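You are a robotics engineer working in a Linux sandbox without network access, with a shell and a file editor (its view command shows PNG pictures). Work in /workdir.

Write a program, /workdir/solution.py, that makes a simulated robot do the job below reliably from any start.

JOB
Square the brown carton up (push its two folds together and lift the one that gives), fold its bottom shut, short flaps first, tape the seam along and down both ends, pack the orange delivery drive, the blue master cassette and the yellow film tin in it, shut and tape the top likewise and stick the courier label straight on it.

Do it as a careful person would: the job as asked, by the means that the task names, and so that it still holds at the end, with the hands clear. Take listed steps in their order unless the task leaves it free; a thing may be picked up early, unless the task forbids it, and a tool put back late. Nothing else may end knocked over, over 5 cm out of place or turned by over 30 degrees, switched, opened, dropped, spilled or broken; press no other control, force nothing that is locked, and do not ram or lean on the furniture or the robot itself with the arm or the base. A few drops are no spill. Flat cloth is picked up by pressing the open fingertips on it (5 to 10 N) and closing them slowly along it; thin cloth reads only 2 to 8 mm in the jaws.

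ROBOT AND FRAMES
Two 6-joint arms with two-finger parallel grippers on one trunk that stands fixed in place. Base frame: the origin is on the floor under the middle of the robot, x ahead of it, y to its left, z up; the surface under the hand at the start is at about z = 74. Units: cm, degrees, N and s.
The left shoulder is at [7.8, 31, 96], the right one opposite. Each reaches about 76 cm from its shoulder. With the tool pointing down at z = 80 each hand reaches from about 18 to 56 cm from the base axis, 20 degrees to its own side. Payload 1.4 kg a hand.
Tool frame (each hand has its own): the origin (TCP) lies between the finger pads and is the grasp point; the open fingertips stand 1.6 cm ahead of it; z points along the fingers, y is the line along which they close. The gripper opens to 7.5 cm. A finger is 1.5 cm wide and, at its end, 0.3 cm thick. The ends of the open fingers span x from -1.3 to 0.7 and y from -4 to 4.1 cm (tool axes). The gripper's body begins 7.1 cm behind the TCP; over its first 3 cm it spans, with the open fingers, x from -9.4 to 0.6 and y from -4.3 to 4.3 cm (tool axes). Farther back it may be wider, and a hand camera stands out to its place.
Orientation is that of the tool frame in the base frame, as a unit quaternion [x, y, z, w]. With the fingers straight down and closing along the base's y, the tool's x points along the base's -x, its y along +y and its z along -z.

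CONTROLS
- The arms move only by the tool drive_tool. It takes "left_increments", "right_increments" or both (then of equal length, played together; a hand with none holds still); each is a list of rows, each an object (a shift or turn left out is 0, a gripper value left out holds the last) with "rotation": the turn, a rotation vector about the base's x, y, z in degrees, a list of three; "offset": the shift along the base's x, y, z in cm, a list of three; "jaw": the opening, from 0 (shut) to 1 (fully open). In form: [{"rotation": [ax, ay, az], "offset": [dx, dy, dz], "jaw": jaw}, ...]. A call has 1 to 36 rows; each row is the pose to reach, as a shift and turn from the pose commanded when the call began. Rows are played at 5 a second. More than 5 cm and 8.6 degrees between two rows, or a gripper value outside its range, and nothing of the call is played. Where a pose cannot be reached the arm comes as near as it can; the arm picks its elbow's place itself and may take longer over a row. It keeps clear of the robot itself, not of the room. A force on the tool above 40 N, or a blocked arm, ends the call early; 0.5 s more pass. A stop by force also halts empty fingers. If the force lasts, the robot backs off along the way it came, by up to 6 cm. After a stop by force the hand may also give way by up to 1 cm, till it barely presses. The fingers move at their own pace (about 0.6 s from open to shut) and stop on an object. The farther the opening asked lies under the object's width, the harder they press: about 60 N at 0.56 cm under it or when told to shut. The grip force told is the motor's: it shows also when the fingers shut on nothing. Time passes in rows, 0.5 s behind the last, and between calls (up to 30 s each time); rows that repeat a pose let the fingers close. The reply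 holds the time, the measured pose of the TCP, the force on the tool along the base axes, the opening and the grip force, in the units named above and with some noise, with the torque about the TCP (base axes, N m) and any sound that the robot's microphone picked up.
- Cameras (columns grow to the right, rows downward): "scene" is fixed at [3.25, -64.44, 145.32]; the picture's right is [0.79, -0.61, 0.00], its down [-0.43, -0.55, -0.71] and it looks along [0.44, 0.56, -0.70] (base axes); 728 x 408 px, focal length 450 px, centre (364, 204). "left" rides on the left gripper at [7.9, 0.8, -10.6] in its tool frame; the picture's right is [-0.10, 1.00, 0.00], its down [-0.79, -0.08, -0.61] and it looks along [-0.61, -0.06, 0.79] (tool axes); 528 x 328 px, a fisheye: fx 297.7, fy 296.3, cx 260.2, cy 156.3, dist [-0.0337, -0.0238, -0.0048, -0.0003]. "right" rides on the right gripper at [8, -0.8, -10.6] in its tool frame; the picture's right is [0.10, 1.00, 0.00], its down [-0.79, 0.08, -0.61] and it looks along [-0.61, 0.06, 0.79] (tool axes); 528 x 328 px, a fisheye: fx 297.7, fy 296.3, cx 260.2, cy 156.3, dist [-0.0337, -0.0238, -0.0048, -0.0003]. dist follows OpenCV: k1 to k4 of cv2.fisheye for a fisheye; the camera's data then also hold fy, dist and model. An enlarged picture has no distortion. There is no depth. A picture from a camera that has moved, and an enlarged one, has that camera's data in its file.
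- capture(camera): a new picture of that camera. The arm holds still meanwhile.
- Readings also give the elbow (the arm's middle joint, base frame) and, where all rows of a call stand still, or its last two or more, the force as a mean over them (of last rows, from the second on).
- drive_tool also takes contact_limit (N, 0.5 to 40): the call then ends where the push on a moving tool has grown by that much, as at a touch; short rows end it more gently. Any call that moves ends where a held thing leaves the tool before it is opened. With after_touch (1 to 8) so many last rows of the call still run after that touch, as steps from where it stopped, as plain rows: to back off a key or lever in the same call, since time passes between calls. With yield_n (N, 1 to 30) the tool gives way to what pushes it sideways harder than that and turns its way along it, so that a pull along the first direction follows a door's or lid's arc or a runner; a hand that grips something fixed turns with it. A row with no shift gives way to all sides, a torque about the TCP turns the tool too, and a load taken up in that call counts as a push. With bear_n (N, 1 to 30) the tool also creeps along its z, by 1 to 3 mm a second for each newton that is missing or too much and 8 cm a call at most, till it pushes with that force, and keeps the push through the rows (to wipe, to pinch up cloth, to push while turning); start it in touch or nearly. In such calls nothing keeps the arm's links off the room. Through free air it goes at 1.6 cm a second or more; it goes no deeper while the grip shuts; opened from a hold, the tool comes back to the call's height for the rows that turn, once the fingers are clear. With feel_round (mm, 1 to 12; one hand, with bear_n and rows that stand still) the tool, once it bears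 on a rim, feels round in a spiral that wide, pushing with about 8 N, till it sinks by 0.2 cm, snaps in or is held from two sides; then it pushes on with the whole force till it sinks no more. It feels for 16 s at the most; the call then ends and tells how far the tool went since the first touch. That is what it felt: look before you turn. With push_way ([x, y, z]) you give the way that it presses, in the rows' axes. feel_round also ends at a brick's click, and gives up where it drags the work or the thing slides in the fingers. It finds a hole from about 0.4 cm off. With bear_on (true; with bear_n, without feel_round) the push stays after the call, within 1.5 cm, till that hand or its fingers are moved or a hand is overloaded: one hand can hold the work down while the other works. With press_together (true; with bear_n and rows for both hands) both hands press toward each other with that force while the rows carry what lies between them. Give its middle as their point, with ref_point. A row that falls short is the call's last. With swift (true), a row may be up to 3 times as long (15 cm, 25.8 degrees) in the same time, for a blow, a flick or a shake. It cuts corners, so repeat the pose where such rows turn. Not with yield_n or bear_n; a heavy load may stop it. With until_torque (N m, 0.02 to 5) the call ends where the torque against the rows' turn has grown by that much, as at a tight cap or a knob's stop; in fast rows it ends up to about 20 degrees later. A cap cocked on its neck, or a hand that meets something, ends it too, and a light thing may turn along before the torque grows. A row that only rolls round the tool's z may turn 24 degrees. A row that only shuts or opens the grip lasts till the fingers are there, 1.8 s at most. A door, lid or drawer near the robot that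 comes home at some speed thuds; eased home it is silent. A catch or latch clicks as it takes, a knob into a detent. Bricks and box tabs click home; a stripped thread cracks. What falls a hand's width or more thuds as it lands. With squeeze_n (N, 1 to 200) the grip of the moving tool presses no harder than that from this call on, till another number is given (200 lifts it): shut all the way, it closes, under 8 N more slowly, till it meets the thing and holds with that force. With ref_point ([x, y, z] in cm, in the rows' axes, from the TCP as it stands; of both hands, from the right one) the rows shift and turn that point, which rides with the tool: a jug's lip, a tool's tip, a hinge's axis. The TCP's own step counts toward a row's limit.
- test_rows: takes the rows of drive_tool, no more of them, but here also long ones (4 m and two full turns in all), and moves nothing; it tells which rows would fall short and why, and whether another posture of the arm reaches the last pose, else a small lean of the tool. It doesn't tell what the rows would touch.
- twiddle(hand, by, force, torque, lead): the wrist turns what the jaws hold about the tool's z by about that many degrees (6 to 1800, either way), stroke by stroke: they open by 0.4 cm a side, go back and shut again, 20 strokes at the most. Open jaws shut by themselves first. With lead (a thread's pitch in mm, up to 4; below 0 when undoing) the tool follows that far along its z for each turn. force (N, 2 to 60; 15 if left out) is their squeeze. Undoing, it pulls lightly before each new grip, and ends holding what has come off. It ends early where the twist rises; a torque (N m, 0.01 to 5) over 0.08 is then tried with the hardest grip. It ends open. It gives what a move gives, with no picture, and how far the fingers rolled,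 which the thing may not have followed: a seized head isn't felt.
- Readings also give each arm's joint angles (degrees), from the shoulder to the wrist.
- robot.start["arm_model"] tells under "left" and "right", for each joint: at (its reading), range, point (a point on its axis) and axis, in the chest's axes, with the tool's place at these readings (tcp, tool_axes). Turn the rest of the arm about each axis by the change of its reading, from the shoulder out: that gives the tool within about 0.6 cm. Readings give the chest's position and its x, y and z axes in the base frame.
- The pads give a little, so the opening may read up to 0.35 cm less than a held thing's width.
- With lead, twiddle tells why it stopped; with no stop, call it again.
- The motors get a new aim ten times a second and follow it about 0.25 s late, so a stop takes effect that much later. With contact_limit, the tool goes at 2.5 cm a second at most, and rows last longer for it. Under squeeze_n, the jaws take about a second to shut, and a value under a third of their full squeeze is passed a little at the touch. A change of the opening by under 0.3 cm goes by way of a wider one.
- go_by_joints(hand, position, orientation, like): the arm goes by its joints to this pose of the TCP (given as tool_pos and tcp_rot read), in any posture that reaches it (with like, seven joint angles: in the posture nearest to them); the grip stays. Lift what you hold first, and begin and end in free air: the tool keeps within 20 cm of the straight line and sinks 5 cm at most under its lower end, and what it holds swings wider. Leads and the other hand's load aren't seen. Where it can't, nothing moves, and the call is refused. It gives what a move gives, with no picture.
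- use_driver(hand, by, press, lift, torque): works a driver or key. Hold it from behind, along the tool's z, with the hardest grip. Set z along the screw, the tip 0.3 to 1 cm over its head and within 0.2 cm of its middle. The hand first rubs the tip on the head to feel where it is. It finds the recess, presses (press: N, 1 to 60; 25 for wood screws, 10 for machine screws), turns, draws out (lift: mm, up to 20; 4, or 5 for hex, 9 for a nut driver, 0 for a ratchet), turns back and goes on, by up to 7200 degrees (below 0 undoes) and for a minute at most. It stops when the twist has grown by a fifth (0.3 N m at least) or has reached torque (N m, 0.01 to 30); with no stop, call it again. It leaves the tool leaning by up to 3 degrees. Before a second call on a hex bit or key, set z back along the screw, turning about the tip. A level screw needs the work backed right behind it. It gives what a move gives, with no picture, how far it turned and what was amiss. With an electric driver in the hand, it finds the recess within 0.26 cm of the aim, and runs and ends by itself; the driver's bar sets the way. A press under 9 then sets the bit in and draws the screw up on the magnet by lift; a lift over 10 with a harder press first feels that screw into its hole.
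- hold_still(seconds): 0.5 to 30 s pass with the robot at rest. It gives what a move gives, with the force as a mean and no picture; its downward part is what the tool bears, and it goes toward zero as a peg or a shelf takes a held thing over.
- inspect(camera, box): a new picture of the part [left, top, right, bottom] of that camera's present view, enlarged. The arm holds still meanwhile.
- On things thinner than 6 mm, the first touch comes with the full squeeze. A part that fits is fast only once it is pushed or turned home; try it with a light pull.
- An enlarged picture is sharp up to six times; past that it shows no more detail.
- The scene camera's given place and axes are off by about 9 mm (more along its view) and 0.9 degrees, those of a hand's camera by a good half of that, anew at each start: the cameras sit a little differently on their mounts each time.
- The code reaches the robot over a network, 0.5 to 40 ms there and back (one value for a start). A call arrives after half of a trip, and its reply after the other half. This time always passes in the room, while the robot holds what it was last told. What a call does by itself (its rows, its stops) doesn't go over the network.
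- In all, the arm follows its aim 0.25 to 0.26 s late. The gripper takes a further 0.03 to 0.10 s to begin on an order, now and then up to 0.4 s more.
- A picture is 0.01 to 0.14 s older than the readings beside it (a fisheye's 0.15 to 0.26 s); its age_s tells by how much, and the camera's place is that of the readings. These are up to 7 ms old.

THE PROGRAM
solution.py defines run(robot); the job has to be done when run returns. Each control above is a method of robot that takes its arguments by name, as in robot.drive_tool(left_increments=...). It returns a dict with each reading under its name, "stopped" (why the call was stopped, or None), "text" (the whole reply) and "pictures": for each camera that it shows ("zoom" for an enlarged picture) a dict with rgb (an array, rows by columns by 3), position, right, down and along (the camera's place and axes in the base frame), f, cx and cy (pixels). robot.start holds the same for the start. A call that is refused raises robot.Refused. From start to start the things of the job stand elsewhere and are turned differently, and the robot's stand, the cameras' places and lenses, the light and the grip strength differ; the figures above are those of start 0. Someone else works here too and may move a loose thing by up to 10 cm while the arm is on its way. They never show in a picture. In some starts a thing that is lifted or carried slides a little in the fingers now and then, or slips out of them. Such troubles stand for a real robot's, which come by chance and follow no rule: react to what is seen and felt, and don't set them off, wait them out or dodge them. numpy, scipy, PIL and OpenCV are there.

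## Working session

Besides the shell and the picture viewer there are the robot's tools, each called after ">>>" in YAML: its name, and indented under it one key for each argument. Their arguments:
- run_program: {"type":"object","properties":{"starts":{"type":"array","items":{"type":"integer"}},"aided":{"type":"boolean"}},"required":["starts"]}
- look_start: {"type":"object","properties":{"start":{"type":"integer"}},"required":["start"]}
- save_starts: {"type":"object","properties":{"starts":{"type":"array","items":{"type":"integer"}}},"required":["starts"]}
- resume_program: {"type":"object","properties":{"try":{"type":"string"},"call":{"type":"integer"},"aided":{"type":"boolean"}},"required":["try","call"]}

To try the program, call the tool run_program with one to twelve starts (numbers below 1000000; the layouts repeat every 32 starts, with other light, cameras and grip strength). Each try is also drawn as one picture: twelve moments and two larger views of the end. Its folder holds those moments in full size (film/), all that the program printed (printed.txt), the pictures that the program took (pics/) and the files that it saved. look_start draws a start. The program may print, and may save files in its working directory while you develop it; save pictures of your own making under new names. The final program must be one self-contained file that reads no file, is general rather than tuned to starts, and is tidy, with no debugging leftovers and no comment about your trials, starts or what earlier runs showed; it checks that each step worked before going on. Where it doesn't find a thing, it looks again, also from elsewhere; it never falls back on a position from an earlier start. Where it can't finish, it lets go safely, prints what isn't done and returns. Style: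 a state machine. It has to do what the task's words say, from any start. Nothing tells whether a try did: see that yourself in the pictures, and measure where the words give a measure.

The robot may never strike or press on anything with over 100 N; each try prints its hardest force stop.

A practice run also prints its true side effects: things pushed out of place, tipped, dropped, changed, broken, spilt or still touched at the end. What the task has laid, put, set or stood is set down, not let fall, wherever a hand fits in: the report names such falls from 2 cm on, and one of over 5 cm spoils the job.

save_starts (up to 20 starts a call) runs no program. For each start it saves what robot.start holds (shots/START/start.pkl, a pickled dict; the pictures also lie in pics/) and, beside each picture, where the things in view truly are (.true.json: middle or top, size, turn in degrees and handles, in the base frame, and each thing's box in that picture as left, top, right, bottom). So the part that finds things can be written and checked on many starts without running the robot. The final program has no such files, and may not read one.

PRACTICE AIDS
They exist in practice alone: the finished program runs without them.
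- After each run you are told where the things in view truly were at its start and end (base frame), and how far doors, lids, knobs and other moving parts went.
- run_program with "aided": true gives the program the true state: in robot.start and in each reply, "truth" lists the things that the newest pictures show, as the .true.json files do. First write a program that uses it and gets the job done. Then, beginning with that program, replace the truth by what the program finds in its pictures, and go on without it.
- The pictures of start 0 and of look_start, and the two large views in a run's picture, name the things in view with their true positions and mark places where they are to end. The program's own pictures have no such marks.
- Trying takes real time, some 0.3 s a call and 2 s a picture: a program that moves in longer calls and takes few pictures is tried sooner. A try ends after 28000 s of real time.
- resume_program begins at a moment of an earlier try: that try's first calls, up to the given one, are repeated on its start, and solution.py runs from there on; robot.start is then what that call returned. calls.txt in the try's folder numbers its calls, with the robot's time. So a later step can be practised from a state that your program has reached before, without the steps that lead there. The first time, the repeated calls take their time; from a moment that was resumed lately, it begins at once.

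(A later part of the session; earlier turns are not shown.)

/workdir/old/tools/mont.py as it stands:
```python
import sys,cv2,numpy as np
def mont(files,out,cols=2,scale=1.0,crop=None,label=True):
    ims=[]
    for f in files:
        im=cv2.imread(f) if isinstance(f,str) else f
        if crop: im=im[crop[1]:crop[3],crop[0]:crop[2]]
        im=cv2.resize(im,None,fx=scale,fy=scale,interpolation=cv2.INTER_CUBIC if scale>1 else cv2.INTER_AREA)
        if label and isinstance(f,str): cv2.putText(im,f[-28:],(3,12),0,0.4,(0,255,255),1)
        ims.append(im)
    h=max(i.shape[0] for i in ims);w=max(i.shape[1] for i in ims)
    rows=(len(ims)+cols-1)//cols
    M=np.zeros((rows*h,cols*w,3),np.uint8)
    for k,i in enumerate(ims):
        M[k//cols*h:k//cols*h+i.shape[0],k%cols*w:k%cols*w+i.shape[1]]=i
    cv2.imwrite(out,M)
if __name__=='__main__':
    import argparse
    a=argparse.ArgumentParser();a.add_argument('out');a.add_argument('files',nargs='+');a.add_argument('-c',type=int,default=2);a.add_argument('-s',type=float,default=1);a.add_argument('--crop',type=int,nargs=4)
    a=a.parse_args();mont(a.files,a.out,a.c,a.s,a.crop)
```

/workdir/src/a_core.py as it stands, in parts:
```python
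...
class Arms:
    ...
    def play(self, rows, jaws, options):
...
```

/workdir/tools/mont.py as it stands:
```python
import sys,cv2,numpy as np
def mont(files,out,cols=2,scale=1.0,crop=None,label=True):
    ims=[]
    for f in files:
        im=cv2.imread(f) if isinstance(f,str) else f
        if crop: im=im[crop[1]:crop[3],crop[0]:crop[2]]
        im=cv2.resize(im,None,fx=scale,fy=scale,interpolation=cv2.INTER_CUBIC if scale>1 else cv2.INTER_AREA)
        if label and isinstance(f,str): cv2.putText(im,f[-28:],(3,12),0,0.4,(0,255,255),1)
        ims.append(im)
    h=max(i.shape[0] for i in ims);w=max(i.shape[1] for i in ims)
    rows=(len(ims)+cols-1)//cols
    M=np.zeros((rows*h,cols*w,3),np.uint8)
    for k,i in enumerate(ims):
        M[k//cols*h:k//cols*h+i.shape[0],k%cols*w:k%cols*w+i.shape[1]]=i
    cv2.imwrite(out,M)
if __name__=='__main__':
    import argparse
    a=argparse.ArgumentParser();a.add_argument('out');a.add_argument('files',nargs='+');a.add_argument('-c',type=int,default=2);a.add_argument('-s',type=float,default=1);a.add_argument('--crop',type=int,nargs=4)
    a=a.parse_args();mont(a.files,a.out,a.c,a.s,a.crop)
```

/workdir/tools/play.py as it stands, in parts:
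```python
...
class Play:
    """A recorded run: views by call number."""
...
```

```bash
cd /workdir && sed -n 130,233p src/f_job.py; sed -n 865,916p src/f_job.py
```

```text
class Job:
    """The state machine. Each state does one step, checks it, and returns the state to go on with."""

    def __init__(self, robot):
        self.arms = Arms(robot)
        self.carton, self.gun, self.feeder = Carton(), Gun(), Feeder()
        self.items = [Item("delivery drive", "orange", (9.1, 5.5, 2.0), (6.4, 3.7), 3.6),
                      Item("film tin", "yellow", (5.5, 5.5, 2.1), (3.9, 2.8), -5.6),
                      Item("master cassette", "blue", (7.5, 5.2, 1.7), (6.0, 3.6), 0.5, layer=2.1)]
        self.pilot = Pilot(self.arms, [self.carton, self.gun, self.feeder, *self.items])
        self.eyes = Eyes(self.arms, self.pilot)
        self.unpacked = list(self.items)
        self.gun_home = self.flat_place = self.tape_place = self.pack_place = None
        self.held = {}  # for a hand: what it holds, and the pose in which it took it
        self.label_tilt = self.label_skew = 0.0
        self.far_end_heard, self.mended = False, collections.Counter()
        self.gaps = itertools.cycle((0.7, 0.5, 1.0))  # openings that bring the right hand's upper fingertip up to the crease
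        self.nips = itertools.cycle((-3.9, -3.4, -4.4))  # places along the label at which to pinch it

    def run(self):
        again = {self.square_up: self.lay_out, self.widen: self.lay_out, self.stand_up: self.lay_out,
                 self.short_flaps: self.spread_flaps, self.long_flaps: self.crease_flaps, self.crease_flaps: self.spread_flaps,
                 self.take_gun: self.long_flaps, self.tape: self.long_flaps, self.lay_gun_down: self.check_tape,
                 self.check_tape: self.long_flaps, self.pack: self.look_inside, self.stick_label: self.check_label}
        state, troubles = self.survey, collections.Counter()
        while state:
            try:
                state = state()
            except (Trouble, self.arms.robot.Refused) as trouble:
                print(f"{state.__name__}: {trouble}")
                troubles[state] += 1
                if not self.recover() or troubles[state] > 5:
                    print(f"Not done: {state.__name__} and the steps after it.")
                    return
                state = again.get(state, state)

    def recover(self):
        """Put down what the hands hold, take them away and look at the carton; tells whether that went well."""
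        arms, pilot = self.arms, self.pilot
        for _ in range(3):
            try:
                for hand in HANDS[::-1]:
                    pose, empty = arms.pose(hand), not len(pilot.cargo[hand])
                    arms.move({hand: pose}, jaws={hand: min(arms.width(hand) + 1.5, OPENING)} if empty else {})
                    rise, highest = (3.5, 25) if empty else (8.0, 41)
                    for _ in range(6):
                        if arms.pose(hand).p[2] < np.clip(pose.p[2] + rise, TABLE + 19, TABLE + highest):
                            joints = pilot.bent(hand, arms.pose(hand).shifted(3 * Z - pose.R[:, 2]))
                            arms.move({hand: arms.model[hand].chain(joints)[0]}, speed=8)
                for hand in list(self.held):
                    self.put_back(hand)
                pilot.park()
                if not self.carton.taped:
                    self.carton.long = min(self.carton.long, Carton.SPRUNG)
                if self.gun_home:
                    self.eyes.locate(self.carton)
                return True
            except (Trouble, arms.robot.Refused) as trouble:
                print(f"recover: {trouble}")
        return False

    def grip(self, hand, thing, width, balls, squeeze=200):
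        """Shut the fingers on a thing; `balls` fill it, in the tool frame."""
        self.arms.move(jaws={hand: 0}, squeeze_n=squeeze)
        if abs(self.arms.width(hand) - width) > 0.7:
            raise Trouble(f"the {thing.name} is not in the fingers")
        self.held[hand], self.pilot.cargo[hand] = (thing, self.arms.aim[hand]), np.array(balls)
        self.pilot.things.remove(thing)

    def let_go(self, hand, wider):
        self.arms.load[hand], self.pilot.cargo[hand] = (0.0, NOTHING), np.empty((0, 4))
        self.arms.move({hand: self.arms.aim[hand]})
        self.arms.move(jaws={hand: min(self.arms.width(hand) + wider, OPENING)}, squeeze_n=200)
        self.pilot.things.append(self.held.pop(hand)[0])

    def leave(self, hand):
        """Let go of a thing on the table and lift the hand off it."""
        self.let_go(hand, 2.8)
        self.arms.move({hand: self.arms.aim[hand].shifted(7 * Z)})

    def put_back(self, hand):
        """Lay what a hand holds where it was taken, unless it has slipped out."""
        _, hold = self.held[hand]
        if self.arms.width(hand) > 1:
            self.pilot.park(OTHER[hand])
            self.pilot.go({hand: hold.shifted(7 * Z)})
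            self.arms.move({hand: hold}, speed=6)
        self.leave(hand)

    def come_to(self, thing, hand, plan, opening):
        """Go to the first of the steps that plan() gives and look again from there; returns the steps planned anew."""
        for _ in range(4):
            self.pilot.go(plan()[0], {hand: opening})
            before, grazing = thing.frame.p, self.arms.aim[hand].R[2, 2] > -0.75
            if grazing or not self.eyes.measure(thing, self.eyes.look([hand])):
                self.eyes.locate(thing, [hand])
            if np.linalg.norm(thing.frame.p - before) < 1.5:
                steps = plan()
                self.pilot.go(steps[0], {hand: opening})
                return steps
        raise Trouble(f"the {thing.name} does not stay in its place")

    # ---- looking round and making room

        return self.pack

    def lowering(self, item, frame):
        """Steps that take an item into the carton, the hand leaning to keep its camera and wrist off the flaps."""
        end = np.sign(item.place)
        x = end * max(abs(item.place), 2.5)
        return within(frame, *({"left": finger("left", (x, -1.1, z), -12 if item.layer else -17, -11 * end, yaw=90 + 90 * end)}
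                               for z in (20, 6 + item.layer, 2.1 + item.layer)))

    def pack(self):
        """Put the next item into the carton."""
        carton, arms, pilot, item = self.carton, self.arms, self.pilot, self.unpacked[0]
        self.swing(self.pack_place, (3.0, 10.0))
        pilot.park("right")
        self.eyes.locate(item, ["left"])
        self.make_handy(item, [carton.frame @ slab((-13, 13), (-9.5, 9.5), (0, 9))])
        frame = self.facing(heading(self.pack_place.R[:, 0]))
        over, low, down = self.lowering(item, frame)
        offset = max(2.5 - abs(item.place), 0)

        def plan(yaw, lean):
            return within(item.frame @ Pose(R=turn(Z, yaw)), *({"left": finger("left", (-offset, 0, z), -lean)} for z in (5, 0.45)))

        above, grasp = self.come_to(item, "left", lambda: pilot.steps(
            plan, pilot.solids(item), OPENING, yaw=range(0, 360, 45 if item.round else 180),
            lean=np.arange(12 if item.layer else 17, -4, -2.5)), OPENING)
        arms.move(grasp, speed=6)
        self.grip("left", item, item.width, [(side * (item.length / 2 - 3) - offset, 0, 1.0, 2.5) for side in (1, -1)], 30)
        arms.move(above, speed=8)
        pilot.go(over)
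        arms.move(low, speed=10)
        arms.move(down, speed=4)
        self.let_go("left", 1.2)
        arms.move(low, over, speed=10)
        return self.look_inside

    def look_inside(self):
        """See whether the item lies in the carton; if not, it is fetched again."""
        item, frame = self.unpacked[0], self.facing(heading(self.pack_place.R[:, 0]))
        self.pilot.go(self.lowering(item, frame)[0], {"left": OPENING})
        (view,) = self.eyes.look(["left"])
        colour = "vivid orange" if item.colour == "orange" else item.colour  # the card round it is a dull orange
        if view.area(colour, frame.shifted((2.7 + item.layer) * Z), 18, 11) > 0.12 * item.length * item.width:
            self.unpacked.remove(item)
            item.values = None
        else:
            item.tumbled()
        self.eyes.locate(self.carton)
        return self.pack if self.unpacked else self.spread_flaps

    # ---- label, and tidying up
```

```bash
cd /workdir && grep -n "" runs/087_start243/log.txt | awk -F: '{print}' | grep -n -i "pack\|look_inside\|spread\|!!\|cassette\|tin\|drive" | cut -c1-220 | head -70; ls runs/087_start243 runs/087_start243/my | head -100
```

```text
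4:4:  front 28 flat 44,-3 tape 44,-5 -28 pack 38,3 60
13:13:!! #213 long_flaps: a flap did not fold
39:39:#431 t629 == pack L[3.7,-0.7,9.6] F0,-0,1 w6.7|  box 38.7,2.4,79.0 y-31 r0 p0 th87 bot 89/89?/90/90 top 0/1/1/1
40:40:#441 t638 == look_inside L[2.5,14.5,13.3] F-0,-0,1 w7.5| R[-16.0,4.1,10.7] F0,-0,-0 w7.5|  box 38.7,2.4,79.0 y-31 r0 p0 th87 bot 89/89?/90?/90 top 0/1/1/1
42:42:!! #452 pack: stopped in row 3 (left hand): the held thing left the tool; the commanded pose is now the measured one
44:44:#484 t691 == look_inside L[2.3,14.5,13.4] F0,-0,0 w7.5| R[-16.5,4.2,10.6] F-0,-0,0 w7.5|  box 38.7,2.4,79.0 y-31 r0 p0 th87 bot 89/89?/90?/90 top 0/1/1/1
46:46:!! #496 pack: stopped in row 8 (left hand): the held thing left the tool; the commanded pose is now the measured one
48:48:#526 t742 == look_inside L[2.4,14.3,13.2] F0,0,1 w7.5| R[-16.1,4.0,10.6] F0,-0,-0 w7.5|  box 38.7,2.4,79.0 y-31 r0 p0 th87 bot 89/89?/90?/90 top 0/1/1/1
49:49:#560 t786 == pack L[-5.6,-1.1,9.7] F1,0,1 w6.7|  box 38.7,2.4,79.0 y-31 r0 p0 th87 bot 89/89?/90/90 top 0/1/1/1
50:50:#570 t796 == look_inside L[2.2,14.2,13.3] F0,0,1 w7.4| R[-16.2,4.1,10.7] F0,-0,0 w7.5|  box 38.7,2.4,79.0 y-31 r0 p0 th87 bot 89/89?/90?/90 top 0/1/1/1
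51:51:#587 t823 == pack L[18.6,-1.4,9.8] F-1,0,1 w6.3|  box 30.1,-10.7,79.0 y-32 r0 p0 th87 bot 89/89?/90?/90 top -58/1/1/1
53:53:#604 t842 == look_inside R[-17.3,-8.7,7.9] F0,0,1 w7.5|  box 30.0,-10.7,79.0 y-32 r-0 p0 th87 bot 89?/89/90/90? top -58/1/1/1
56:56:#630 t882 == spread_flaps L[7.5,12.5,13.4] F1,0,0 w7.5| R[-12.0,11.6,10.4] F-1,0,2 w7.5|  box 43.9,-2.9,79.0 y-10 r0 p-0 th87 bot 89/89?/90/90 top -58/1/-1/-1
57:57:!! #637 short_flaps: a flap did not fold
59:59:#671 t947 == spread_flaps L[5.2,13.8,13.1] F0,0,2 w7.5| R[-13.7,10.1,10.6] F-0,-0,0 w7.5|  box 45.0,2.6,79.0 y-15 r0 p0 th87 bot 89/89?/90?/90 top -58/1/-1/-1
64:64:!! #733 tape: the tape gun's roller does not show over the seam
73:73:!! #796 tape: stopped in row 9 (right hand): the held thing left the tool; the commanded pose is now the measured one
86:86:!! #899 tape: stopped in row 15 (right hand): the held thing left the tool; the commanded pose is now the measured one
97:97:!! #1013 tape: the tape gun's roller does not show over the seam
109:109:!! #1121 tape: the tape gun's roller does not show over the seam
121:121:!! #1216 tape: the tape gun's roller does not show over the seam
127:127:!! #1273 Not done: tape and the steps after it.
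runs/087_start243:
calls.txt
film
film.png
log.txt
my
pics
printed.txt
rec.pkl
shares.txt
solution.py

runs/087_start243/my:
000_left.png
000_right.png
000_scene.png
004_left.png
005_right.png
007_scene.png
011_left.png
012_right.png
016_left.png
017_right.png
021_left.png
022_right.png
026_left.png
027_right.png
031_left.png
032_right.png
036_left.png
037_right.png
040_right.png
043_left.png
046_left.png
049_left.png
052_left.png
055_right.png
065_right.png
069_left.png
078_left.png
081_left.png
084_left.png
088_left.png
091_left.png
1002_right.png
1008_left.png
100_left.png
1013_left.png
1033_left.png
1034_right.png
1036_scene.png
103_left.png
1040_left.png
1041_right.png
1043_scene.png
1047_left.png
1048_right.png
1050_scene.png
1055_left.png
1056_right.png
1058_scene.png
1062_left.png
1063_right.png
1067_left.png
1068_right.png
106_left.png
1070_scene.png
1080_left.png
1081_right.png
1083_scene.png
1094_right.png
1097_right.png
1107_right.png
1110_right.png
1116_left.png
1121_left.png
1141_left.png
1142_right.png
1144_scene.png
1148_left.png
1149_right.png
1151_scene.png
1155_left.png
1156_right.png
1158_scene.png
115_left.png
1163_left.png
1164_right.png
1166_scene.png
1170_left.png
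1171_right.png
1175_left.png
1176_right.png
1178_scene.png
1188_left.png
1189_right.png
1191_scene.png
119_left.png
1202_right.png
1205_right.png
```

```bash
cd /workdir && sed -n 36,58p runs/087_start243/log.txt | cut -c1-260; ls runs/087_start243/my | awk -F_ '$1>=440 && $1<=605' | sort -n | tr '\n' ' '; sed -n 1,40p tools/jt.py
```

```text
  #382 contrast 30 28 25
#385 t552 == check_tape L[-0.3,3.3,7.5] F-0,0,-1 w0.0| R[21.1,-10.4,7.0] F-0,-0,0 w7.5|  box 44.0,-5.6,85.4 y63 r0 p180 th87 bot 90/90/90/90 top 0/0/4/0
#400 t583 == turn_over L[-0.1,2.9,10.6] F-0,1,-0 w0.0| R[-14.1,-8.9,10.6] F-0,-0,0 w7.5|  box 44.5,-5.4,79.0 y-91 r-0 p0 th87 bot 89/89/90/90 top 0/1/4/1
#431 t629 == pack L[3.7,-0.7,9.6] F0,-0,1 w6.7|  box 38.7,2.4,79.0 y-31 r0 p0 th87 bot 89/89?/90/90 top 0/1/1/1
#441 t638 == look_inside L[2.5,14.5,13.3] F-0,-0,1 w7.5| R[-16.0,4.1,10.7] F0,-0,-0 w7.5|  box 38.7,2.4,79.0 y-31 r0 p0 th87 bot 89/89?/90?/90 top 0/1/1/1
  #452 stopped: stopped in row 3 (left hand): the held thing left the tool; the commanded pose is now the measured one
!! #452 pack: stopped in row 3 (left hand): the held thing left the tool; the commanded pose is now the measured one
#452 t654    L[24.3,1.3,-5.1] F0,0,-0 w2.5|  box 38.7,2.4,79.0 y-31 r0 p0 th87 bot 89/89?/90?/90 top 0/1/1/1
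#484 t691 == look_inside L[2.3,14.5,13.4] F0,-0,0 w7.5| R[-16.5,4.2,10.6] F-0,-0,0 w7.5|  box 38.7,2.4,79.0 y-31 r0 p0 th87 bot 89/89?/90?/90 top 0/1/1/1
  #496 stopped: stopped in row 8 (left hand): the held thing left the tool; the commanded pose is now the measured one
!! #496 pack: stopped in row 8 (left hand): the held thing left the tool; the commanded pose is now the measured one
#496 t708    L[12.0,-3.0,13.6] F-0,-0,-0 w2.5|  box 38.7,2.4,79.0 y-31 r0 p0 th87 bot 89/89?/90?/90 top 0/1/1/1
#526 t742 == look_inside L[2.4,14.3,13.2] F0,0,1 w7.5| R[-16.1,4.0,10.6] F0,-0,-0 w7.5|  box 38.7,2.4,79.0 y-31 r0 p0 th87 bot 89/89?/90?/90 top 0/1/1/1
#560 t786 == pack L[-5.6,-1.1,9.7] F1,0,1 w6.7|  box 38.7,2.4,79.0 y-31 r0 p0 th87 bot 89/89?/90/90 top 0/1/1/1
#570 t796 == look_inside L[2.2,14.2,13.3] F0,0,1 w7.4| R[-16.2,4.1,10.7] F0,-0,0 w7.5|  box 38.7,2.4,79.0 y-31 r0 p0 th87 bot 89/89?/90?/90 top 0/1/1/1
#587 t823 == pack L[18.6,-1.4,9.8] F-1,0,1 w6.3|  box 30.1,-10.7,79.0 y-32 r0 p0 th87 bot 89/89?/90?/90 top -58/1/1/1
  #598 LACK 4 lookout right
#604 t842 == look_inside R[-17.3,-8.7,7.9] F0,0,1 w7.5|  box 30.0,-10.7,79.0 y-32 r-0 p0 th87 bot 89?/89/90/90? top -58/1/1/1
   ['3.8,-1.0,-3.3 t0', '-5.6,-1.2,-3.2 t180', '24.0,-2.4,-4.2 t0']
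  #605 LACK 6 tow right
#630 t882 == spread_flaps L[7.5,12.5,13.4] F1,0,0 w7.5| R[-12.0,11.6,10.4] F-1,0,2 w7.5|  box 43.9,-2.9,79.0 y-10 r0 p-0 th87 bot 89/89?/90/90 top -58/1/-1/-1
!! #637 short_flaps: a flap did not fold
#637 t904    L[8.1,2.3,4.0] F-0,0,-0 w0.0| R[-18.9,-0.4,-1.7] F-2,0,2 w0.0|  box 44.9,2.6,79.0 y-15 r0 p0 th87 bot 89/89?/90/90 top -58/1/-1/0
441_scene.png 445_left.png 448_left.png 470_left.png 471_right.png 473_scene.png 477_left.png 481_left.png 482_right.png 484_scene.png 488_left.png 491_left.png 512_left.png 513_right.png 515_scene.png 519_left.png 523_left.png 524_right.png 526_scene.png 530_left.png 533_left.png 535_scene.png 538_left.png 547_left.png 550_left.png 563_left.png 567_left.png 568_right.png 570_scene.png 574_left.png 577_left.png 590_left.png 594_left.png 595_right.png 597_scene.png 601_left.png 602_right.png 604_scene.png import sys
exec(open('/workdir/tools/play.py').read())
run,st,a,b=map(int,sys.argv[1:5]); P=Play(run,st); P.state(b); name=TRUE_NAME[next(n for n in TRUE_NAME if sys.argv[5] in n)]; last=None
for k in range(a,b):
    r=P.rec.get(k)
    if r and r['name'] in('drive_tool','go_by_joints'):
        y=P.A.reading=r['reply']; c=f1(truth_upto(P.rec,k)[name]['centre'])
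        print(k,*['%s%d %s J%s F%s w%.1f'%(h[0],len(r['args'][h+'_increments']),f1(P.A.tip(h)-74*Z,1),f1(P.A.joints(h)[1:4],0),f1(y[h+'_force'],0),y[h+'_width']) for h in HANDS if h+'_increments' in r['args']], 'STOP' if y['stopped'] else '', c if c!=last else ''); last=c
```

```bash
cd /workdir && python3 tools/jt.py 087 243 568 604 cassette 2>&1 | cut -c1-220
```

```text
/workdir/src/z_dev.py:135: DeprecationWarning: Pickle, copy, and deepcopy support will be removed from itertools in Python 3.14.
  d = pickle.loads(saved); names = {t.name: t for t in all_things(job)}
571 r7 35.1,-35.6,21.6 J0,106,60 F-1,1,-1 w7.5  51.8,33.2,74.8
572 l8 47.1,33.9,11.3 J34,84,52 F-5,-1,-1 w7.4  
575 l7 50.6,32.6,4.4 J62,54,70 F-6,-1,-0 w7.4  
578 l1 50.1,32.8,4.5 J62,53,72 F-7,-1,1 w7.4  
579 l4 49.8,32.9,-0.0 J66,56,65 F-6,-2,2 w7.4  
580 l1 50.0,32.9,-0.2 J66,56,65 F6,2,-0 w5.1  51.8,33.2,74.9
581 l3 49.9,32.8,3.7 J64,53,72 F2,1,-2 w5.1  51.8,33.2,78.7
582 l23 41.0,5.1,19.4 J31,76,68 F2,-1,-0 w5.1  42.2,4.5,90.8
583 l6 42.6,7.8,13.9 J31,91,51 F0,6,18 w5.1  44.5,7.8,85.9
584 l5 41.3,5.8,6.5 J39,95,40 F-0,0,12 w5.1  42.9,5.5,78.2
585 l1 41.3,5.8,6.5 J39,95,40 F-1,2,10 w5.1  43.0,5.5,78.2
586 l1 41.1,5.3,5.6 J39,95,39 F-1,2,6 w6.3  44.7,8.5,74.8
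587 l8 41.0,4.7,19.4 J31,76,67 F-0,1,-1 w6.3  
588 l1 41.0,4.6,19.4 J31,76,67 F-0,0,-0 w7.5  
591 l11 27.7,12.2,23.2 J2,100,69 F0,-1,0 w7.5  
592 r7 27.5,-8.9,21.2 J-3,111,53 F0,0,0 w7.5  
598 l7 30.0,12.9,24.7 J0,99,71 F-2,0,-3 w7.5  
599 r12 29.3,-29.7,18.4 J-6,120,70 F-2,2,-2 w7.5  
```

```bash
cd /workdir && python3 tools/jt.py 087 243 526 590 carton 2>&1 | cut -c1-220; python3 tools/mont.py /tmp/m.png runs/087_start243/my/{535_scene,570_scene,563_left,577_left,590_left,597_scene}.png -c 2 -s 1
```

```text
/workdir/src/z_dev.py:135: DeprecationWarning: Pickle, copy, and deepcopy support will be removed from itertools in Python 3.14.
  d = pickle.loads(saved); names = {t.name: t for t in all_things(job)}
Traceback (most recent call last):
  File "/workdir/tools/jt.py", line 3, in <module>
    run,st,a,b=map(int,sys.argv[1:5]); P=Play(run,st); P.state(b); name=TRUE_NAME[next(n for n in TRUE_NAME if sys.argv[5] in n)]; last=None
                                                                                  ~~~~^^^^^^^^^^^^^^^^^^^^^^^^^^^^^^^^^^^^^^^^^^
StopIteration
```

View /tmp/m.png

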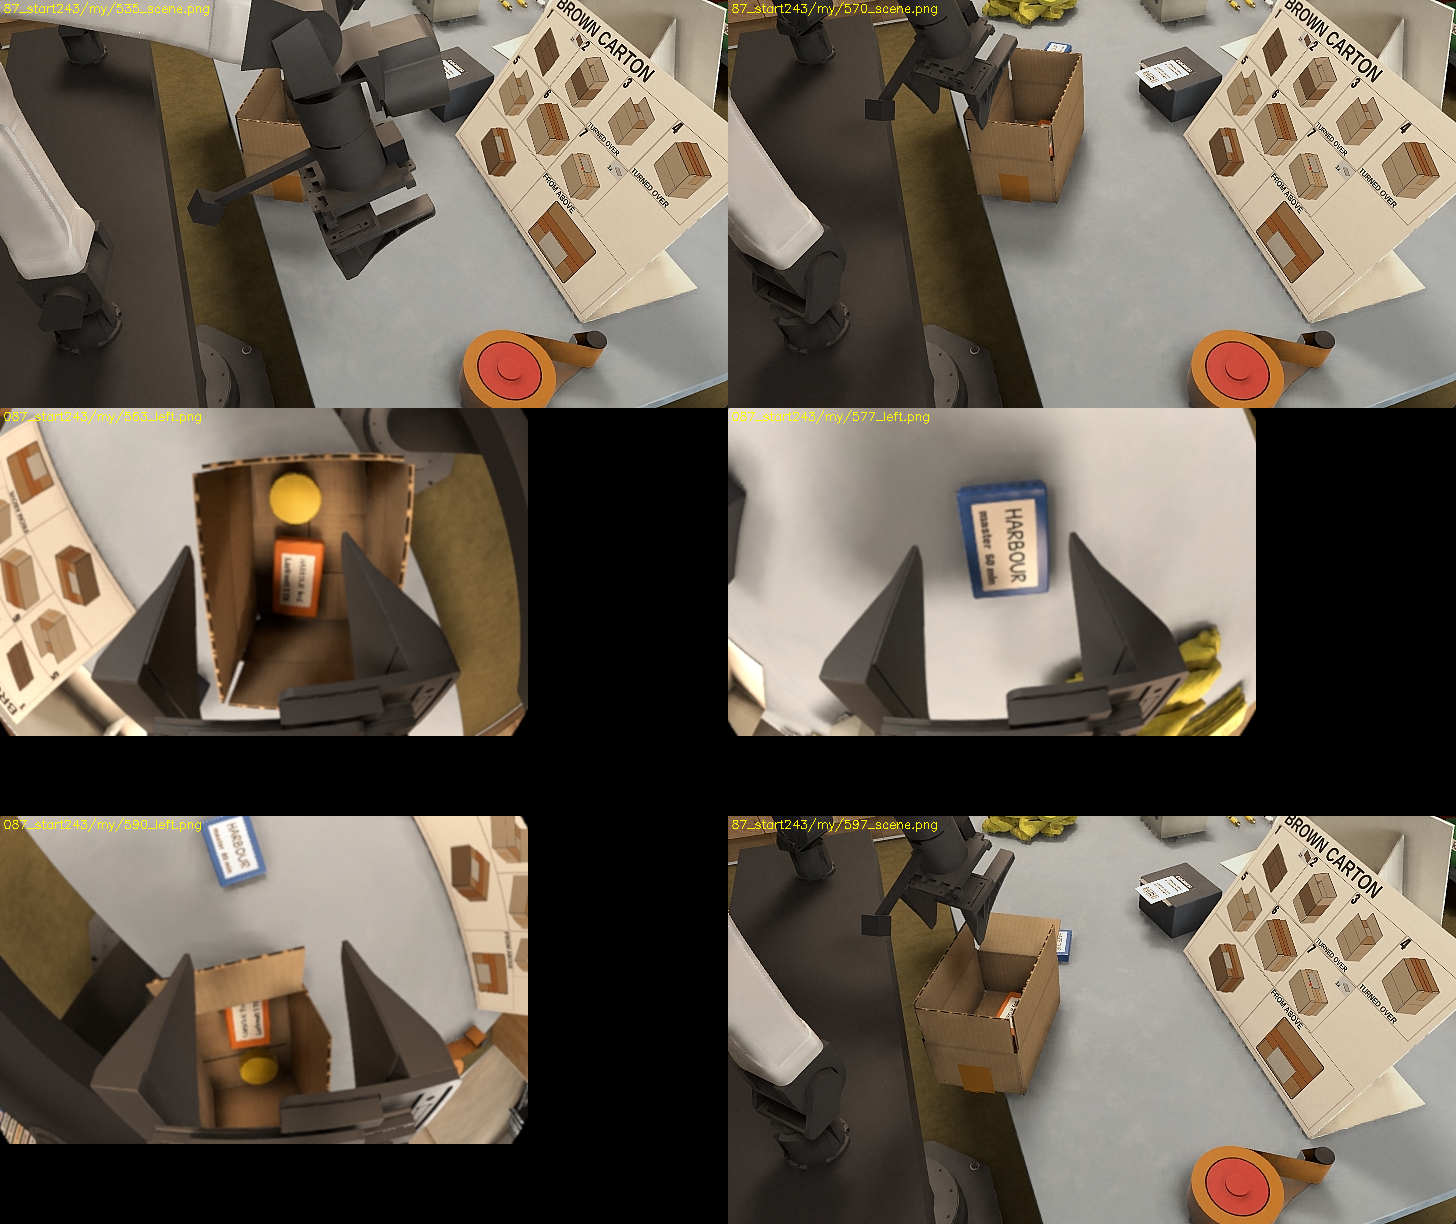

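```bash
cd /workdir && grep -n "TRUE_NAME" src/z_dev.py tools/play.py | head -3; cat > /tmp/t1.py <<'E'
import sys
exec(open('/workdir/tools/play.py').read())
run,st,a,b=map(int,sys.argv[1:5]); P=Play(run,st)
for k in range(a,b):
    r=P.rec.get(k)
    if not r: continue
    y=r['reply']; T=y.get('truth')
    names=[t['name'] if isinstance(t,dict) else t for t in (T or [])]
    c=[ (t['name'],t.get('centre')) for t in (T or []) if isinstance(t,dict) and 'carton' in t['name']]
    print(k,r['name'],round(y.get('t',0),1),c[:1],[round(v) for v in y.get('left_force',[])])
E
python3 /tmp/t1.py 087 243 566 592 2>&1 | cut -c1-200
```

```text
src/z_dev.py:93:TRUE_NAME = {'delivery drive': 'orange delivery drive', 'film tin': 'yellow film tin', 'master cassette': 'blue master cassette', 'tape gun': 'red tape gun'}
src/z_dev.py:102:    t = T[TRUE_NAME[thing.name]]; p = np.array(t['centre'], float)
566 hold_still 795.4 [('brown carton', [44.6, -0.8, 79.0])] [1, -1, 0]
567 capture 0 [('brown carton', [44.6, -0.8, 79.0])] []
568 capture 0 [('brown carton', [44.6, -0.8, 79.0])] []
569 hold_still 796.5 [('brown carton', [44.6, -0.8, 79.0])] [0, -1, 1]
570 capture 0 [('brown carton', [44.6, -0.8, 79.0])] []
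571 drive_tool 799.2 [('brown carton', [44.6, -0.8, 79.0])] [1, -1, 0]
572 drive_tool 801.4 [('brown carton', [44.6, -0.8, 79.0])] [-5, -1, -1]
573 hold_still 802.4 [('brown carton', [44.6, -0.8, 79.0])] [-1, 0, 0]
574 capture 0 [('brown carton', [44.6, -0.8, 79.0])] []
575 drive_tool 804.4 [('brown carton', [44.6, -0.8, 79.0])] [-6, -1, 0]
576 hold_still 805.4 [('brown carton', [44.6, -0.8, 79.0])] [-2, 0, 0]
577 capture 0 [('brown carton', [44.6, -0.8, 79.0])] []
578 drive_tool 806.5 [('brown carton', [44.6, -0.8, 79.0])] [-7, -1, 1]
579 drive_tool 807.8 [('brown carton', [44.6, -0.8, 79.0])] [-6, -2, 2]
580 drive_tool 809.8 [('brown carton', [44.6, -0.8, 79.0])] [6, 2, 0]
581 drive_tool 810.9 [('brown carton', [44.6, -0.8, 79.0])] [2, 1, -2]
582 drive_tool 816.1 [('brown carton', [38.8, -8.0, 79.0])] [2, -1, 0]
583 drive_tool 817.8 [('brown carton', [38.6, -8.3, 79.0])] [0, 6, 18]
584 drive_tool 819.3 [('brown carton', [35.6, -13.2, 79.0])] [0, 0, 12]
585 drive_tool 820.0 [('brown carton', [35.6, -13.2, 79.0])] [-1, 2, 10]
586 drive_tool 821.0 [('brown carton', [36.1, -13.7, 79.0])] [-1, 2, 6]
587 drive_tool 823.1 [('brown carton', [35.9, -13.9, 79.0])] [0, 1, -1]
588 drive_tool 824.1 [('brown carton', [35.9, -13.9, 79.0])] [0, 0, 0]
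589 hold_still 825.1 [('brown carton', [35.9, -13.9, 79.0])] [0, 0, 0]
590 capture 0 [('brown carton', [35.9, -13.9, 79.0])] []
591 drive_tool 828.5 [('brown carton', [35.9, -13.9, 79.0])] [0, -1, 0]
```

```bash
cd /workdir && grep -n -B1 -A3 "#404 pack" runs/087_start240/log.txt | cut -c1-220; python3 tools/jt.py 087 240 396 406 tin 2>&1 | cut -c1-200; cat src/e_eyes.py | sed -n 1,140p
```

```text
33-  #404 heard: thud
34:!! #404 pack: stopped in row 12 (left hand): the held thing left the tool; the commanded pose is now the measured one
35-#404 t551    L[-4.6,-1.4,9.8] F0,0,0 w3.0|  box 42.8,6.7,79.0 y-31 r0 p0 th87 bot 90/92?/90?/90? top 0/0/1/-1
36-  #415 LACK 4 park left
37-#435 t586 == look_inside L[0.9,10.1,9.5] F0,0,1 w7.5| R[-15.7,3.6,10.8] F0,-0,-1 w7.5|  box 42.8,6.7,79.0 y-31 r0 p0 th87 bot 90/90?/90?/90? top 0/0/1/-1
/workdir/src/z_dev.py:135: DeprecationWarning: Pickle, copy, and deepcopy support will be removed from itertools in Python 3.14.
  d = pickle.loads(saved); names = {t.name: t for t in all_things(job)}
397 l10 48.7,42.7,3.8 J61,60,67 F-4,-1,0 w7.5  46.4,42.0,75.0
400 l1 47.7,42.7,3.1 J60,64,66 F2,1,-0 w7.5  
401 l4 48.3,42.8,1.1 J61,66,60 F1,0,5 w7.5  
402 l1 48.6,42.5,1.0 J62,66,60 F4,3,5 w5.4  47.3,40.9,75.0
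403 l3 47.8,42.4,3.2 J59,65,65 F-2,-2,-1 w5.4  46.4,41.1,77.1
404 l12 42.9,1.5,19.0 J34,74,63 F0,-2,0 w3.0 STOP 41.0,0.1,75.8
405 r1 34.3,-36.2,21.2 J-2,108,59 F-1,1,-2 w7.5  
# ---------------------------------------------------------------- finding things

def finger_parts(opening):
    """The fingers as the hand's camera sees them, in the tool frame."""
    sections = ((1.6, 0.3, 0.17, -0.7), (0.9, 0.5, 0.28, -1.4), (-2, 0.6, 0.8, -3.2), (-5, 0.65, 2.05, -5.1), (-6.3, 0.65, 2.25, -6.1))
    rings = np.array([[(front, thick, z), (back, 0, z), (front, 0.4 * thick, z)] for z, front, thick, back in sections]) + opening / 2 * Y
    return [np.vstack(some) * (1, side, 1) for side in (1, -1) for some in (rings[:3], rings[2:])]


class Eyes:
    """Takes pictures and finds the things in them."""

    # How far off things may be: an arm's joints, its seat's shift and tilt, and its camera's turn; the scene camera's pose.
    FIXES = {**dict.fromkeys(HANDS, (0.5, 0.8, 0.5, 3, 2, 3, 1.2, 0.6, 0.6, 0.4, 1.2, 0.4, 0.4, 0.4)),
             "scene": (0.7, 0.7, 0.7, 0.5, 0.5, 0.5)}
    CELL = 0.5
    MAP = np.stack(np.meshgrid(np.arange(16, 100, CELL), np.arange(-80, 65, CELL), TABLE, indexing="ij"), -1)[:, :, 0]

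    def __init__(self, arms, pilot):
        self.arms, self.pilot = arms, pilot
        self.mount = {}  # each camera's pose, a hand's in its tool frame
        self.fixes = {camera: np.zeros(len(spread)) for camera, spread in self.FIXES.items()}
        self.front = self.side = None  # x of the table's front edge, and y of its right one
        self.worktop = self.bare = None  # on the map: where the job's things may lie, and the distance to other things

    # ---- pictures

    def view(self, camera, picture):
        """A picture just taken, with the camera where the calibration puts it and the robot's own parts marked."""
        arms, view = self.arms, View.of(picture, (0.2, 0.2) if camera == "scene" else (0.15, 0.35))
        view.camera = camera
        if camera in HANDS:
            fingers = finger_parts(max(arms.width(camera), 0))
            view.pose = self.mount.get(camera) or arms.read_pose(camera).inv() @ view.pose
            view.seen[int(view.project(vec(0.6, 0, -5.8))[1]):] = 0
            sighting = Sighting(view, {"dark": range(4)})
            if camera not in self.mount:
                sighting.spread = np.repeat((0.35, 0.2), 3)
                refine([sighting], lambda _: fingers, vec(0), np.eye(1), (25, 18, 14, 10, 7, 5, 4, 3))
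            view.seen &= 1 - cv2.dilate(sighting.silhouette(fingers, range(4), sighting.shift)[0], np.ones((11, 11), np.uint8))
            view.pose, view.angles = sighting.camera(sighting.shift), arms.joints(camera) - arms.model[camera].bias
        self.mount.setdefault(camera, view.pose)
        self.place(view)
        for hand in set(HANDS) - {camera}:
            centres, radii = self.pilot.balls(hand, arms.joints(hand), arms.width(hand), laden=False)
            links = np.vstack([np.linspace(end, centres[-1], 9) for end in (arms.model[hand].points[0], centres[-4])])
            view.hide(np.vstack([centres, links]), np.r_[radii + 1.8, [5.0] * len(links)])
        return view

    def place(self, view):
        """Set a view's pose by the calibration; returns how it shifts and turns with each of its camera's fixes."""
        fixes, mount = self.fixes[view.camera], self.mount[view.camera]
        if view.camera not in HANDS:
            view.pose = Pose(mount.p + fixes[:3], from_rotvec(fixes[3:]) @ mount.R)
            return np.eye(6)
        model = self.arms.model[view.camera]
        model.bias = fixes[:6].copy()
        model.seat = placing(model.points[0], model.points[0] + fixes[6:9], from_rotvec([*fixes[9:11], 0]))
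        tool, points, axes = model.chain(view.angles + model.bias)
        view.pose = tool @ Pose(R=from_rotvec(fixes[11:])) @ mount
        points, axes = np.vstack([points, points[[0, 0]], [tool.p] * 3]), np.vstack([axes, X, Y, tool.R.T])
        return np.insert(np.hstack([np.radians(np.cross(axes, view.pose.p - points)), axes]), 6, np.eye(3, 6), 0).T

    def look(self, cameras):
        self.arms.rest()
        return [self.view(camera, self.arms.robot.capture(camera=camera)["pictures"][camera]) for camera in cameras]

    def lookout(self, targets, radius, aside=0, lean=10):
        """Take the hands to where their cameras see the targets past the open fingers, and take their pictures."""
        pilot, step, distance = self.pilot, {}, 22 + 0.9 * radius

        def plan(hand, yaw, pitch, share):
            sight = vec(8.0, 0, -10.6) + share * distance * turn(Y, -np.clip(20 + radius, 25, 34)) @ Z
            axes = turn(Z, pilot.outward(hand, targets[hand]) - SIDE[hand] * yaw) @ turn(Y, -pitch) @ DOWN
            return [{**step, hand: placing(sight, targets[hand], axes)}]

        pitches = range(-20, 41, 5 if radius < 6 else 10)  # a small thing is better seen from afar than at a slant
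        for hand in targets:
            (step,) = pilot.steps(plan, pilot.solids(), OPENING, hand=[hand], share=(1.0, 0.85, 1.2, 1.45),
                                  yaw=sorted(range(-60, max(aside, 60) + 1, 15), key=lambda yaw: abs(yaw - aside)),
                                  pitch=sorted(pitches, key=lambda pitch: abs(pitch - lean)))
        pilot.go(step, dict.fromkeys(targets, OPENING))
        return self.look(targets)

    def mosaic(self, views, colour, height):
        """On the map, from -1 to 1, how well the views agree on a colour at a height over the table."""
        grid, votes, weights = self.MAP + height * Z, 0.0, 0.0
        for view in views:
            sharpness = (view.focal[0] / np.linalg.norm(grid - view.pose.p, axis=-1) / view.doubt[0]) ** 2
            votes = votes + sharpness * view.sample(grid, view.colour(colour))
            weights = weights + sharpness * view.sample(grid, view.seen.astype(np.float32))
        return votes / (weights + 3.0)

    # ---- finding one thing

    def search(self, thing, views, allowed, rest):
        """The values, with x and y where the map allows, at which a thing's patches match the views best from above."""
        parts = thing.parts([0, 0, 0, *rest])
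        count = int((np.linalg.norm(np.vstack(parts)[:, :2], axis=1).max() + 3) / self.CELL)
        steps = np.arange(-count, count + 1) * self.CELL
        grid = slab(steps, steps, [0]).reshape(len(steps), len(steps), 3)
        layers, taken = [], np.False_
        for colour, chosen in reversed(thing.top_patches.items()):
            columns = Solids([np.vstack([parts[k] * (1, 1, 0) + z * Z for z in (-99, 99)]) for k in chosen])
            distance = columns.distance(grid)
            inside, ring = distance < 0, (distance > 1) & (distance < 3) & (colour != "pale")
            template = (inside & ~taken) / (inside & ~taken).sum() - 0.5 * ring / max(ring.sum(), 1)
            layers.append((self.mosaic(views, colour, parts[chosen[0]][:, 2].max() - TABLE), template))
            taken = inside | taken
        best = (-math.inf, None)
        for yaw in thing.YAWS:
            spin = cv2.getRotationMatrix2D((count, count), yaw, 1)
            scores = sum(cv2.filter2D(votes, -1, cv2.warpAffine(template, spin, template.shape), borderType=cv2.BORDER_CONSTANT)
                         for votes, template in layers) + 9 * allowed
            if scores.max() > best[0]:
                best = (scores.max(), vec(*self.MAP.reshape(-1, 3)[scores.argmax(), :2], yaw, *rest))
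        return best[1]

    @staticmethod
    def sightings(thing, views, values, spare=3.0, detail=10):
        middle, radius = thing.bounds(values)
        cuts = [view.facing(middle, radius + spare, int(detail * min(radius + spare, 20))) for view in views]
        return [Sighting(cut, thing.patches, thing.DOUBT) for cut in cuts if cut.seen.mean() > 0.25]

    def fit(self, thing, views, guess):
        """The share of a thing's outline that agrees with the views near a guess, and its values there."""
        size, rough = len(guess), self.sightings(thing, views, guess, 6.0, 3)
        covering = climb(lambda tried: sum(sighting.cover(parts, sighting.shift) for parts in [thing.parts(tried)] for sighting in rough),
                         np.array(guess, float), np.diag((0.4, 0.4, 2.5, 2.5)[:size]))
        best, ties = (0.0, covering), np.diag(1 / vec(3, 3, 15, 10)[:size])
        for values, wide in ((covering, ()), (guess, (20, 14))):  # things of the same colour behind it can mislead the first
            if best[0] < 0.7 and (sightings := self.sightings(thing, views, values)):
                best = max(best, refine(sightings, thing.parts, values, ties, (*wide, 10, 7, 5, 4, 3))[::-1], key=lambda fit: fit[0])
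        return best

    def seek(self, thing, views, allowed):
        """Fits at the places where the searches for a thing, in each of its guises and variants, end."""
        return [self.fit(guise, views, self.search(guise, views, allowed, rest)) for guise in thing.guises for rest in thing.variants()]

    def measure(self, thing, views):
```

```bash
cd /workdir && grep -H "pack: stopped.*held thing" runs/0[6-8]*/log.txt runs/08[16]*/printed.txt | cut -c1-90; ls -d runs/0[6-8]* | wc -l; sed -n 140,260p src/e_eyes.py
```

```text
runs/076_start32/log.txt:!! #354 pack: stopped in row 3 (left hand): the held thing left t
runs/079_start39/log.txt:!! #380 pack: stopped in row 3 (left hand): the held thing left t
runs/080_start44/log.txt:!! #356 pack: stopped in row 10 (left hand): the held thing left 
runs/082_start56/log.txt:!! #369 pack: stopped in row 8 (left hand): the held thing left t
runs/082_start58/log.txt:!! #382 pack: stopped in row 3 (left hand): the held thing left t
runs/084_start143/log.txt:!! #324 pack: stopped in row 8 (left hand): the held thing left 
runs/085_start149/log.txt:!! #343 pack: stopped in row 3 (left hand): the held thing left 
runs/087_start238/log.txt:!! #349 pack: stopped in row 8 (left hand): the held thing left 
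runs/087_start240/log.txt:!! #404 pack: stopped in row 12 (left hand): the held thing left
runs/087_start243/log.txt:!! #452 pack: stopped in row 3 (left hand): the held thing left 
runs/087_start243/log.txt:!! #496 pack: stopped in row 8 (left hand): the held thing left 
runs/081_start23/printed.txt:pack: stopped in row 3 (left hand): the held thing left the t
runs/081_start26/printed.txt:pack: stopped in row 8 (left hand): the held thing left the t
165
    def measure(self, thing, views):
        """Bring a thing's values up to date from the views, searching near it if need be; tells if they show it."""
        fits = [self.fit(thing, views, thing.values)]
        if fits[0][0] < 0.75:
            fits += self.seek(thing, views, np.linalg.norm(self.MAP - thing.frame.p, axis=-1) < 14)
        share, values = max(fits, key=lambda fit: fit[0])
        if share > 0.4:
            thing.values = values
        return share > 0.4

    def locate(self, thing, hands=HANDS):
        """Look at a thing, from other sides and over the whole table if need be; returns the views that show it."""
        known = thing.values
        for aside, lean, wider in ((0, 10, 0), (35, 0, 8), (-35, 20, 8), (0, 0, 4), (20, 25, 0)):
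            if wider == 4:
                _, thing.values = max(self.seek(thing, self.look_round(), self.worktop), key=lambda fit: fit[0])
            middle, radius = thing.bounds()
            views = self.lookout(dict.fromkeys(hands, middle), radius + wider, aside, lean)
            if len(hands) > 1 or wider:
                views += self.look(["scene"])
            if self.measure(thing, views) and np.linalg.norm(thing.bounds()[0] - middle) < 4 + wider:
                return views
        thing.values = known
        raise Trouble(f"the {thing.name} was not found")

    @staticmethod
    def find_label(views, frame):
        """How well the colourless label stands out from the carton near a frame, from -1 to 1, and its yaw in the frame."""
        grid = sheet(12, 8)
        template = np.clip(4 * (np.abs(grid) - (5, 2.8, 1)).max(-1), -1, 1)
        colours = [(2 * ramp(view.strength, 0.2, 0.4) - 1) * view.seen for view in views]

        def match(values):
            points = frame @ Pose((*values[:2], 0), turn(Z, values[2])) @ grid
            return np.mean([template * view.sample(points, colour) for view, colour in zip(views, colours)])

        values = climb(match, np.zeros(3), np.diag((0.15, 0.15, 0.7)))
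        return match(values), values[2]

    @staticmethod
    def tape_contrast(views, frame, xs):
        """For places along a frame's x axis, the step in colour at both edges of the tape; NaN where it is hidden."""
        ys, best, middle = np.arange(-50, 51) / 10, np.full(len(xs), np.nan), np.arange(35, 66)
        grid = frame @ slab(np.add.outer(xs, (-0.3, 0, 0.3)).ravel(), ys, [0]).reshape(-1, len(ys), 3)
        for view in views:
            logs = cv2.blur(np.log(view.sample(grid, view.smooth) + 4), (7, 3))[1::3]
            steps = [logs[:, middle + 18 * side] - logs[:, middle + 30 * side] for side in (1, -1)]
            contrast = np.sqrt(np.maximum((steps[0] * steps[1]).sum(-1), 0))
            shows = view.sample(grid, view.seen)[1::3, 15:-15].all(1) & (unit(frame.inv() @ view.pose.p)[2] > 0.2)
            best = np.fmax(best, np.where(shows, contrast[:, contrast[shows].sum(0).argmax()], np.nan))
        return best

    # ---- the first look round

    def look_round(self):
        return (self.lookout({"left": vec(54, 30, TABLE), "right": vec(52, -42, TABLE)}, 24, lean=5) + self.look(["scene"]) +
                self.lookout({"left": vec(60, 12, TABLE), "right": vec(56, -8, TABLE)}, 28, lean=10))

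    def calibrate(self, carton, views):
        """Find the flat carton and the errors of the arms and cameras together; returns the share of outline that agrees."""
        for first in (True, False):
            parts, (middle, _) = carton.parts(), carton.bounds()
            sightings, levers, ties = [], [], [np.diag(1 / np.concatenate([(9, 9, 30), *self.FIXES.values()]))]
            for view in views:
                lever = np.hstack([np.zeros((6, 3))] + [self.place(view) if camera == view.camera else np.zeros((6, len(fixes)))
                                                        for camera, fixes in self.fixes.items()])
                if view.camera in HANDS:  # the fingertips lie near where they are read
                    to_tool = view.pose.R @ self.mount[view.camera].inv().p
                    ties.append((lever[:3] + np.cross(np.radians(lever[3:]), to_tool, axis=0)) / 1.2)
                whole = Sighting(view, carton.patches)
                shift = climb(lambda tried: whole.cover(parts, tried), np.zeros(6), np.eye(6)[3:]) if first else np.zeros(6)
                sighting = Sighting(view.facing(view.pose @ (whole.camera(shift).inv() @ middle), 24, 220), carton.patches)
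                sighting.shift, sighting.spread = shift, sighting.spread * (1.0 if first else 0.4)
                sightings.append(sighting)
                levers.append(lever)
            values, share = refine(sightings, lambda tried: carton.parts([*tried[:3], carton.FLAT]),
                                   np.r_[carton.values[:3], -np.concatenate(list(self.fixes.values()))], np.vstack(ties),
                                   (25, 18, 14, 10, 7, 5) if first else (10, 7, 5, 4, 3), levers)
            carton.values[:3] = values[:3]
            for fixes, change in zip(self.fixes.values(), np.split(values[3:], (14, 28))):
                fixes += change
        return share

    def survey(self, carton, others):
        """Find the carton and calibrate on it; then map the table and find the other things roughly."""
        arms = self.arms
        views = [] if self.mount else [self.view(camera, picture) for camera, picture in arms.robot.start["pictures"].items()]
        views += self.look_round()
        carton.values = self.search(carton, views, self.MAP[..., 0] < 66, [carton.FLAT])
        close = []
        for aside, lean in ((0, 5), (45, -10), (40, 30), (-40, 30), (-45, -5)):
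            close += self.lookout(dict.fromkeys(HANDS, carton.bounds()[0]), 16, aside, lean)
        if self.calibrate(carton, close + [view for view in views if view.camera == "scene"]) < 0.55:
            self.fixes = {camera: 0 * fixes for camera, fixes in self.fixes.items()}
            raise Trouble("the flat carton was not found")
        views += close
        for view in views:
            self.place(view)
        arms.aim = {hand: arms.pose(hand) for hand in HANDS}
        pale, (x, y, _) = self.mosaic(views, "pale", 0), np.moveaxis(self.MAP, -1, 0)
        share = (pale > 0.2).mean(1)[x[:, 0] < 48]
        self.front = x[np.argmax(share[2:] - share[:-2]) + 1, 0]
        share = pale[np.abs(x[:, 0] - self.front - 20) < 20].mean(0)[y[0] < -35]
        rise = share[3:] - share[:-3]
        self.side = y[0, np.argmax(rise > 0.7 * rise.max()) + 2]
        self.worktop = (x > self.front) & (x < self.front + 48) & (y > self.side - 5) & (y < 40)
        for thing in others:
            thing.values = self.search(thing, views, self.worktop, [])
        known = (self.pilot.solids().distance(self.MAP + 0.5 * Z) < 5) & self.worktop
        bare = cv2.medianBlur(((pale > -0.3) | (x < self.front + 3) | known).astype(np.uint8), 9)
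        self.bare = cv2.distanceTransform(bare, cv2.DIST_L2, 5) * self.CELL

    def bare_table(self, points):
        """How far points are from what lies on the table besides the job's things."""
        cells = np.clip(np.round((points - self.MAP[0, 0])[..., :2] / self.CELL).astype(int), 0, np.subtract(self.bare.shape, 1))
        return self.bare[cells[..., 0], cells[..., 1]]
```

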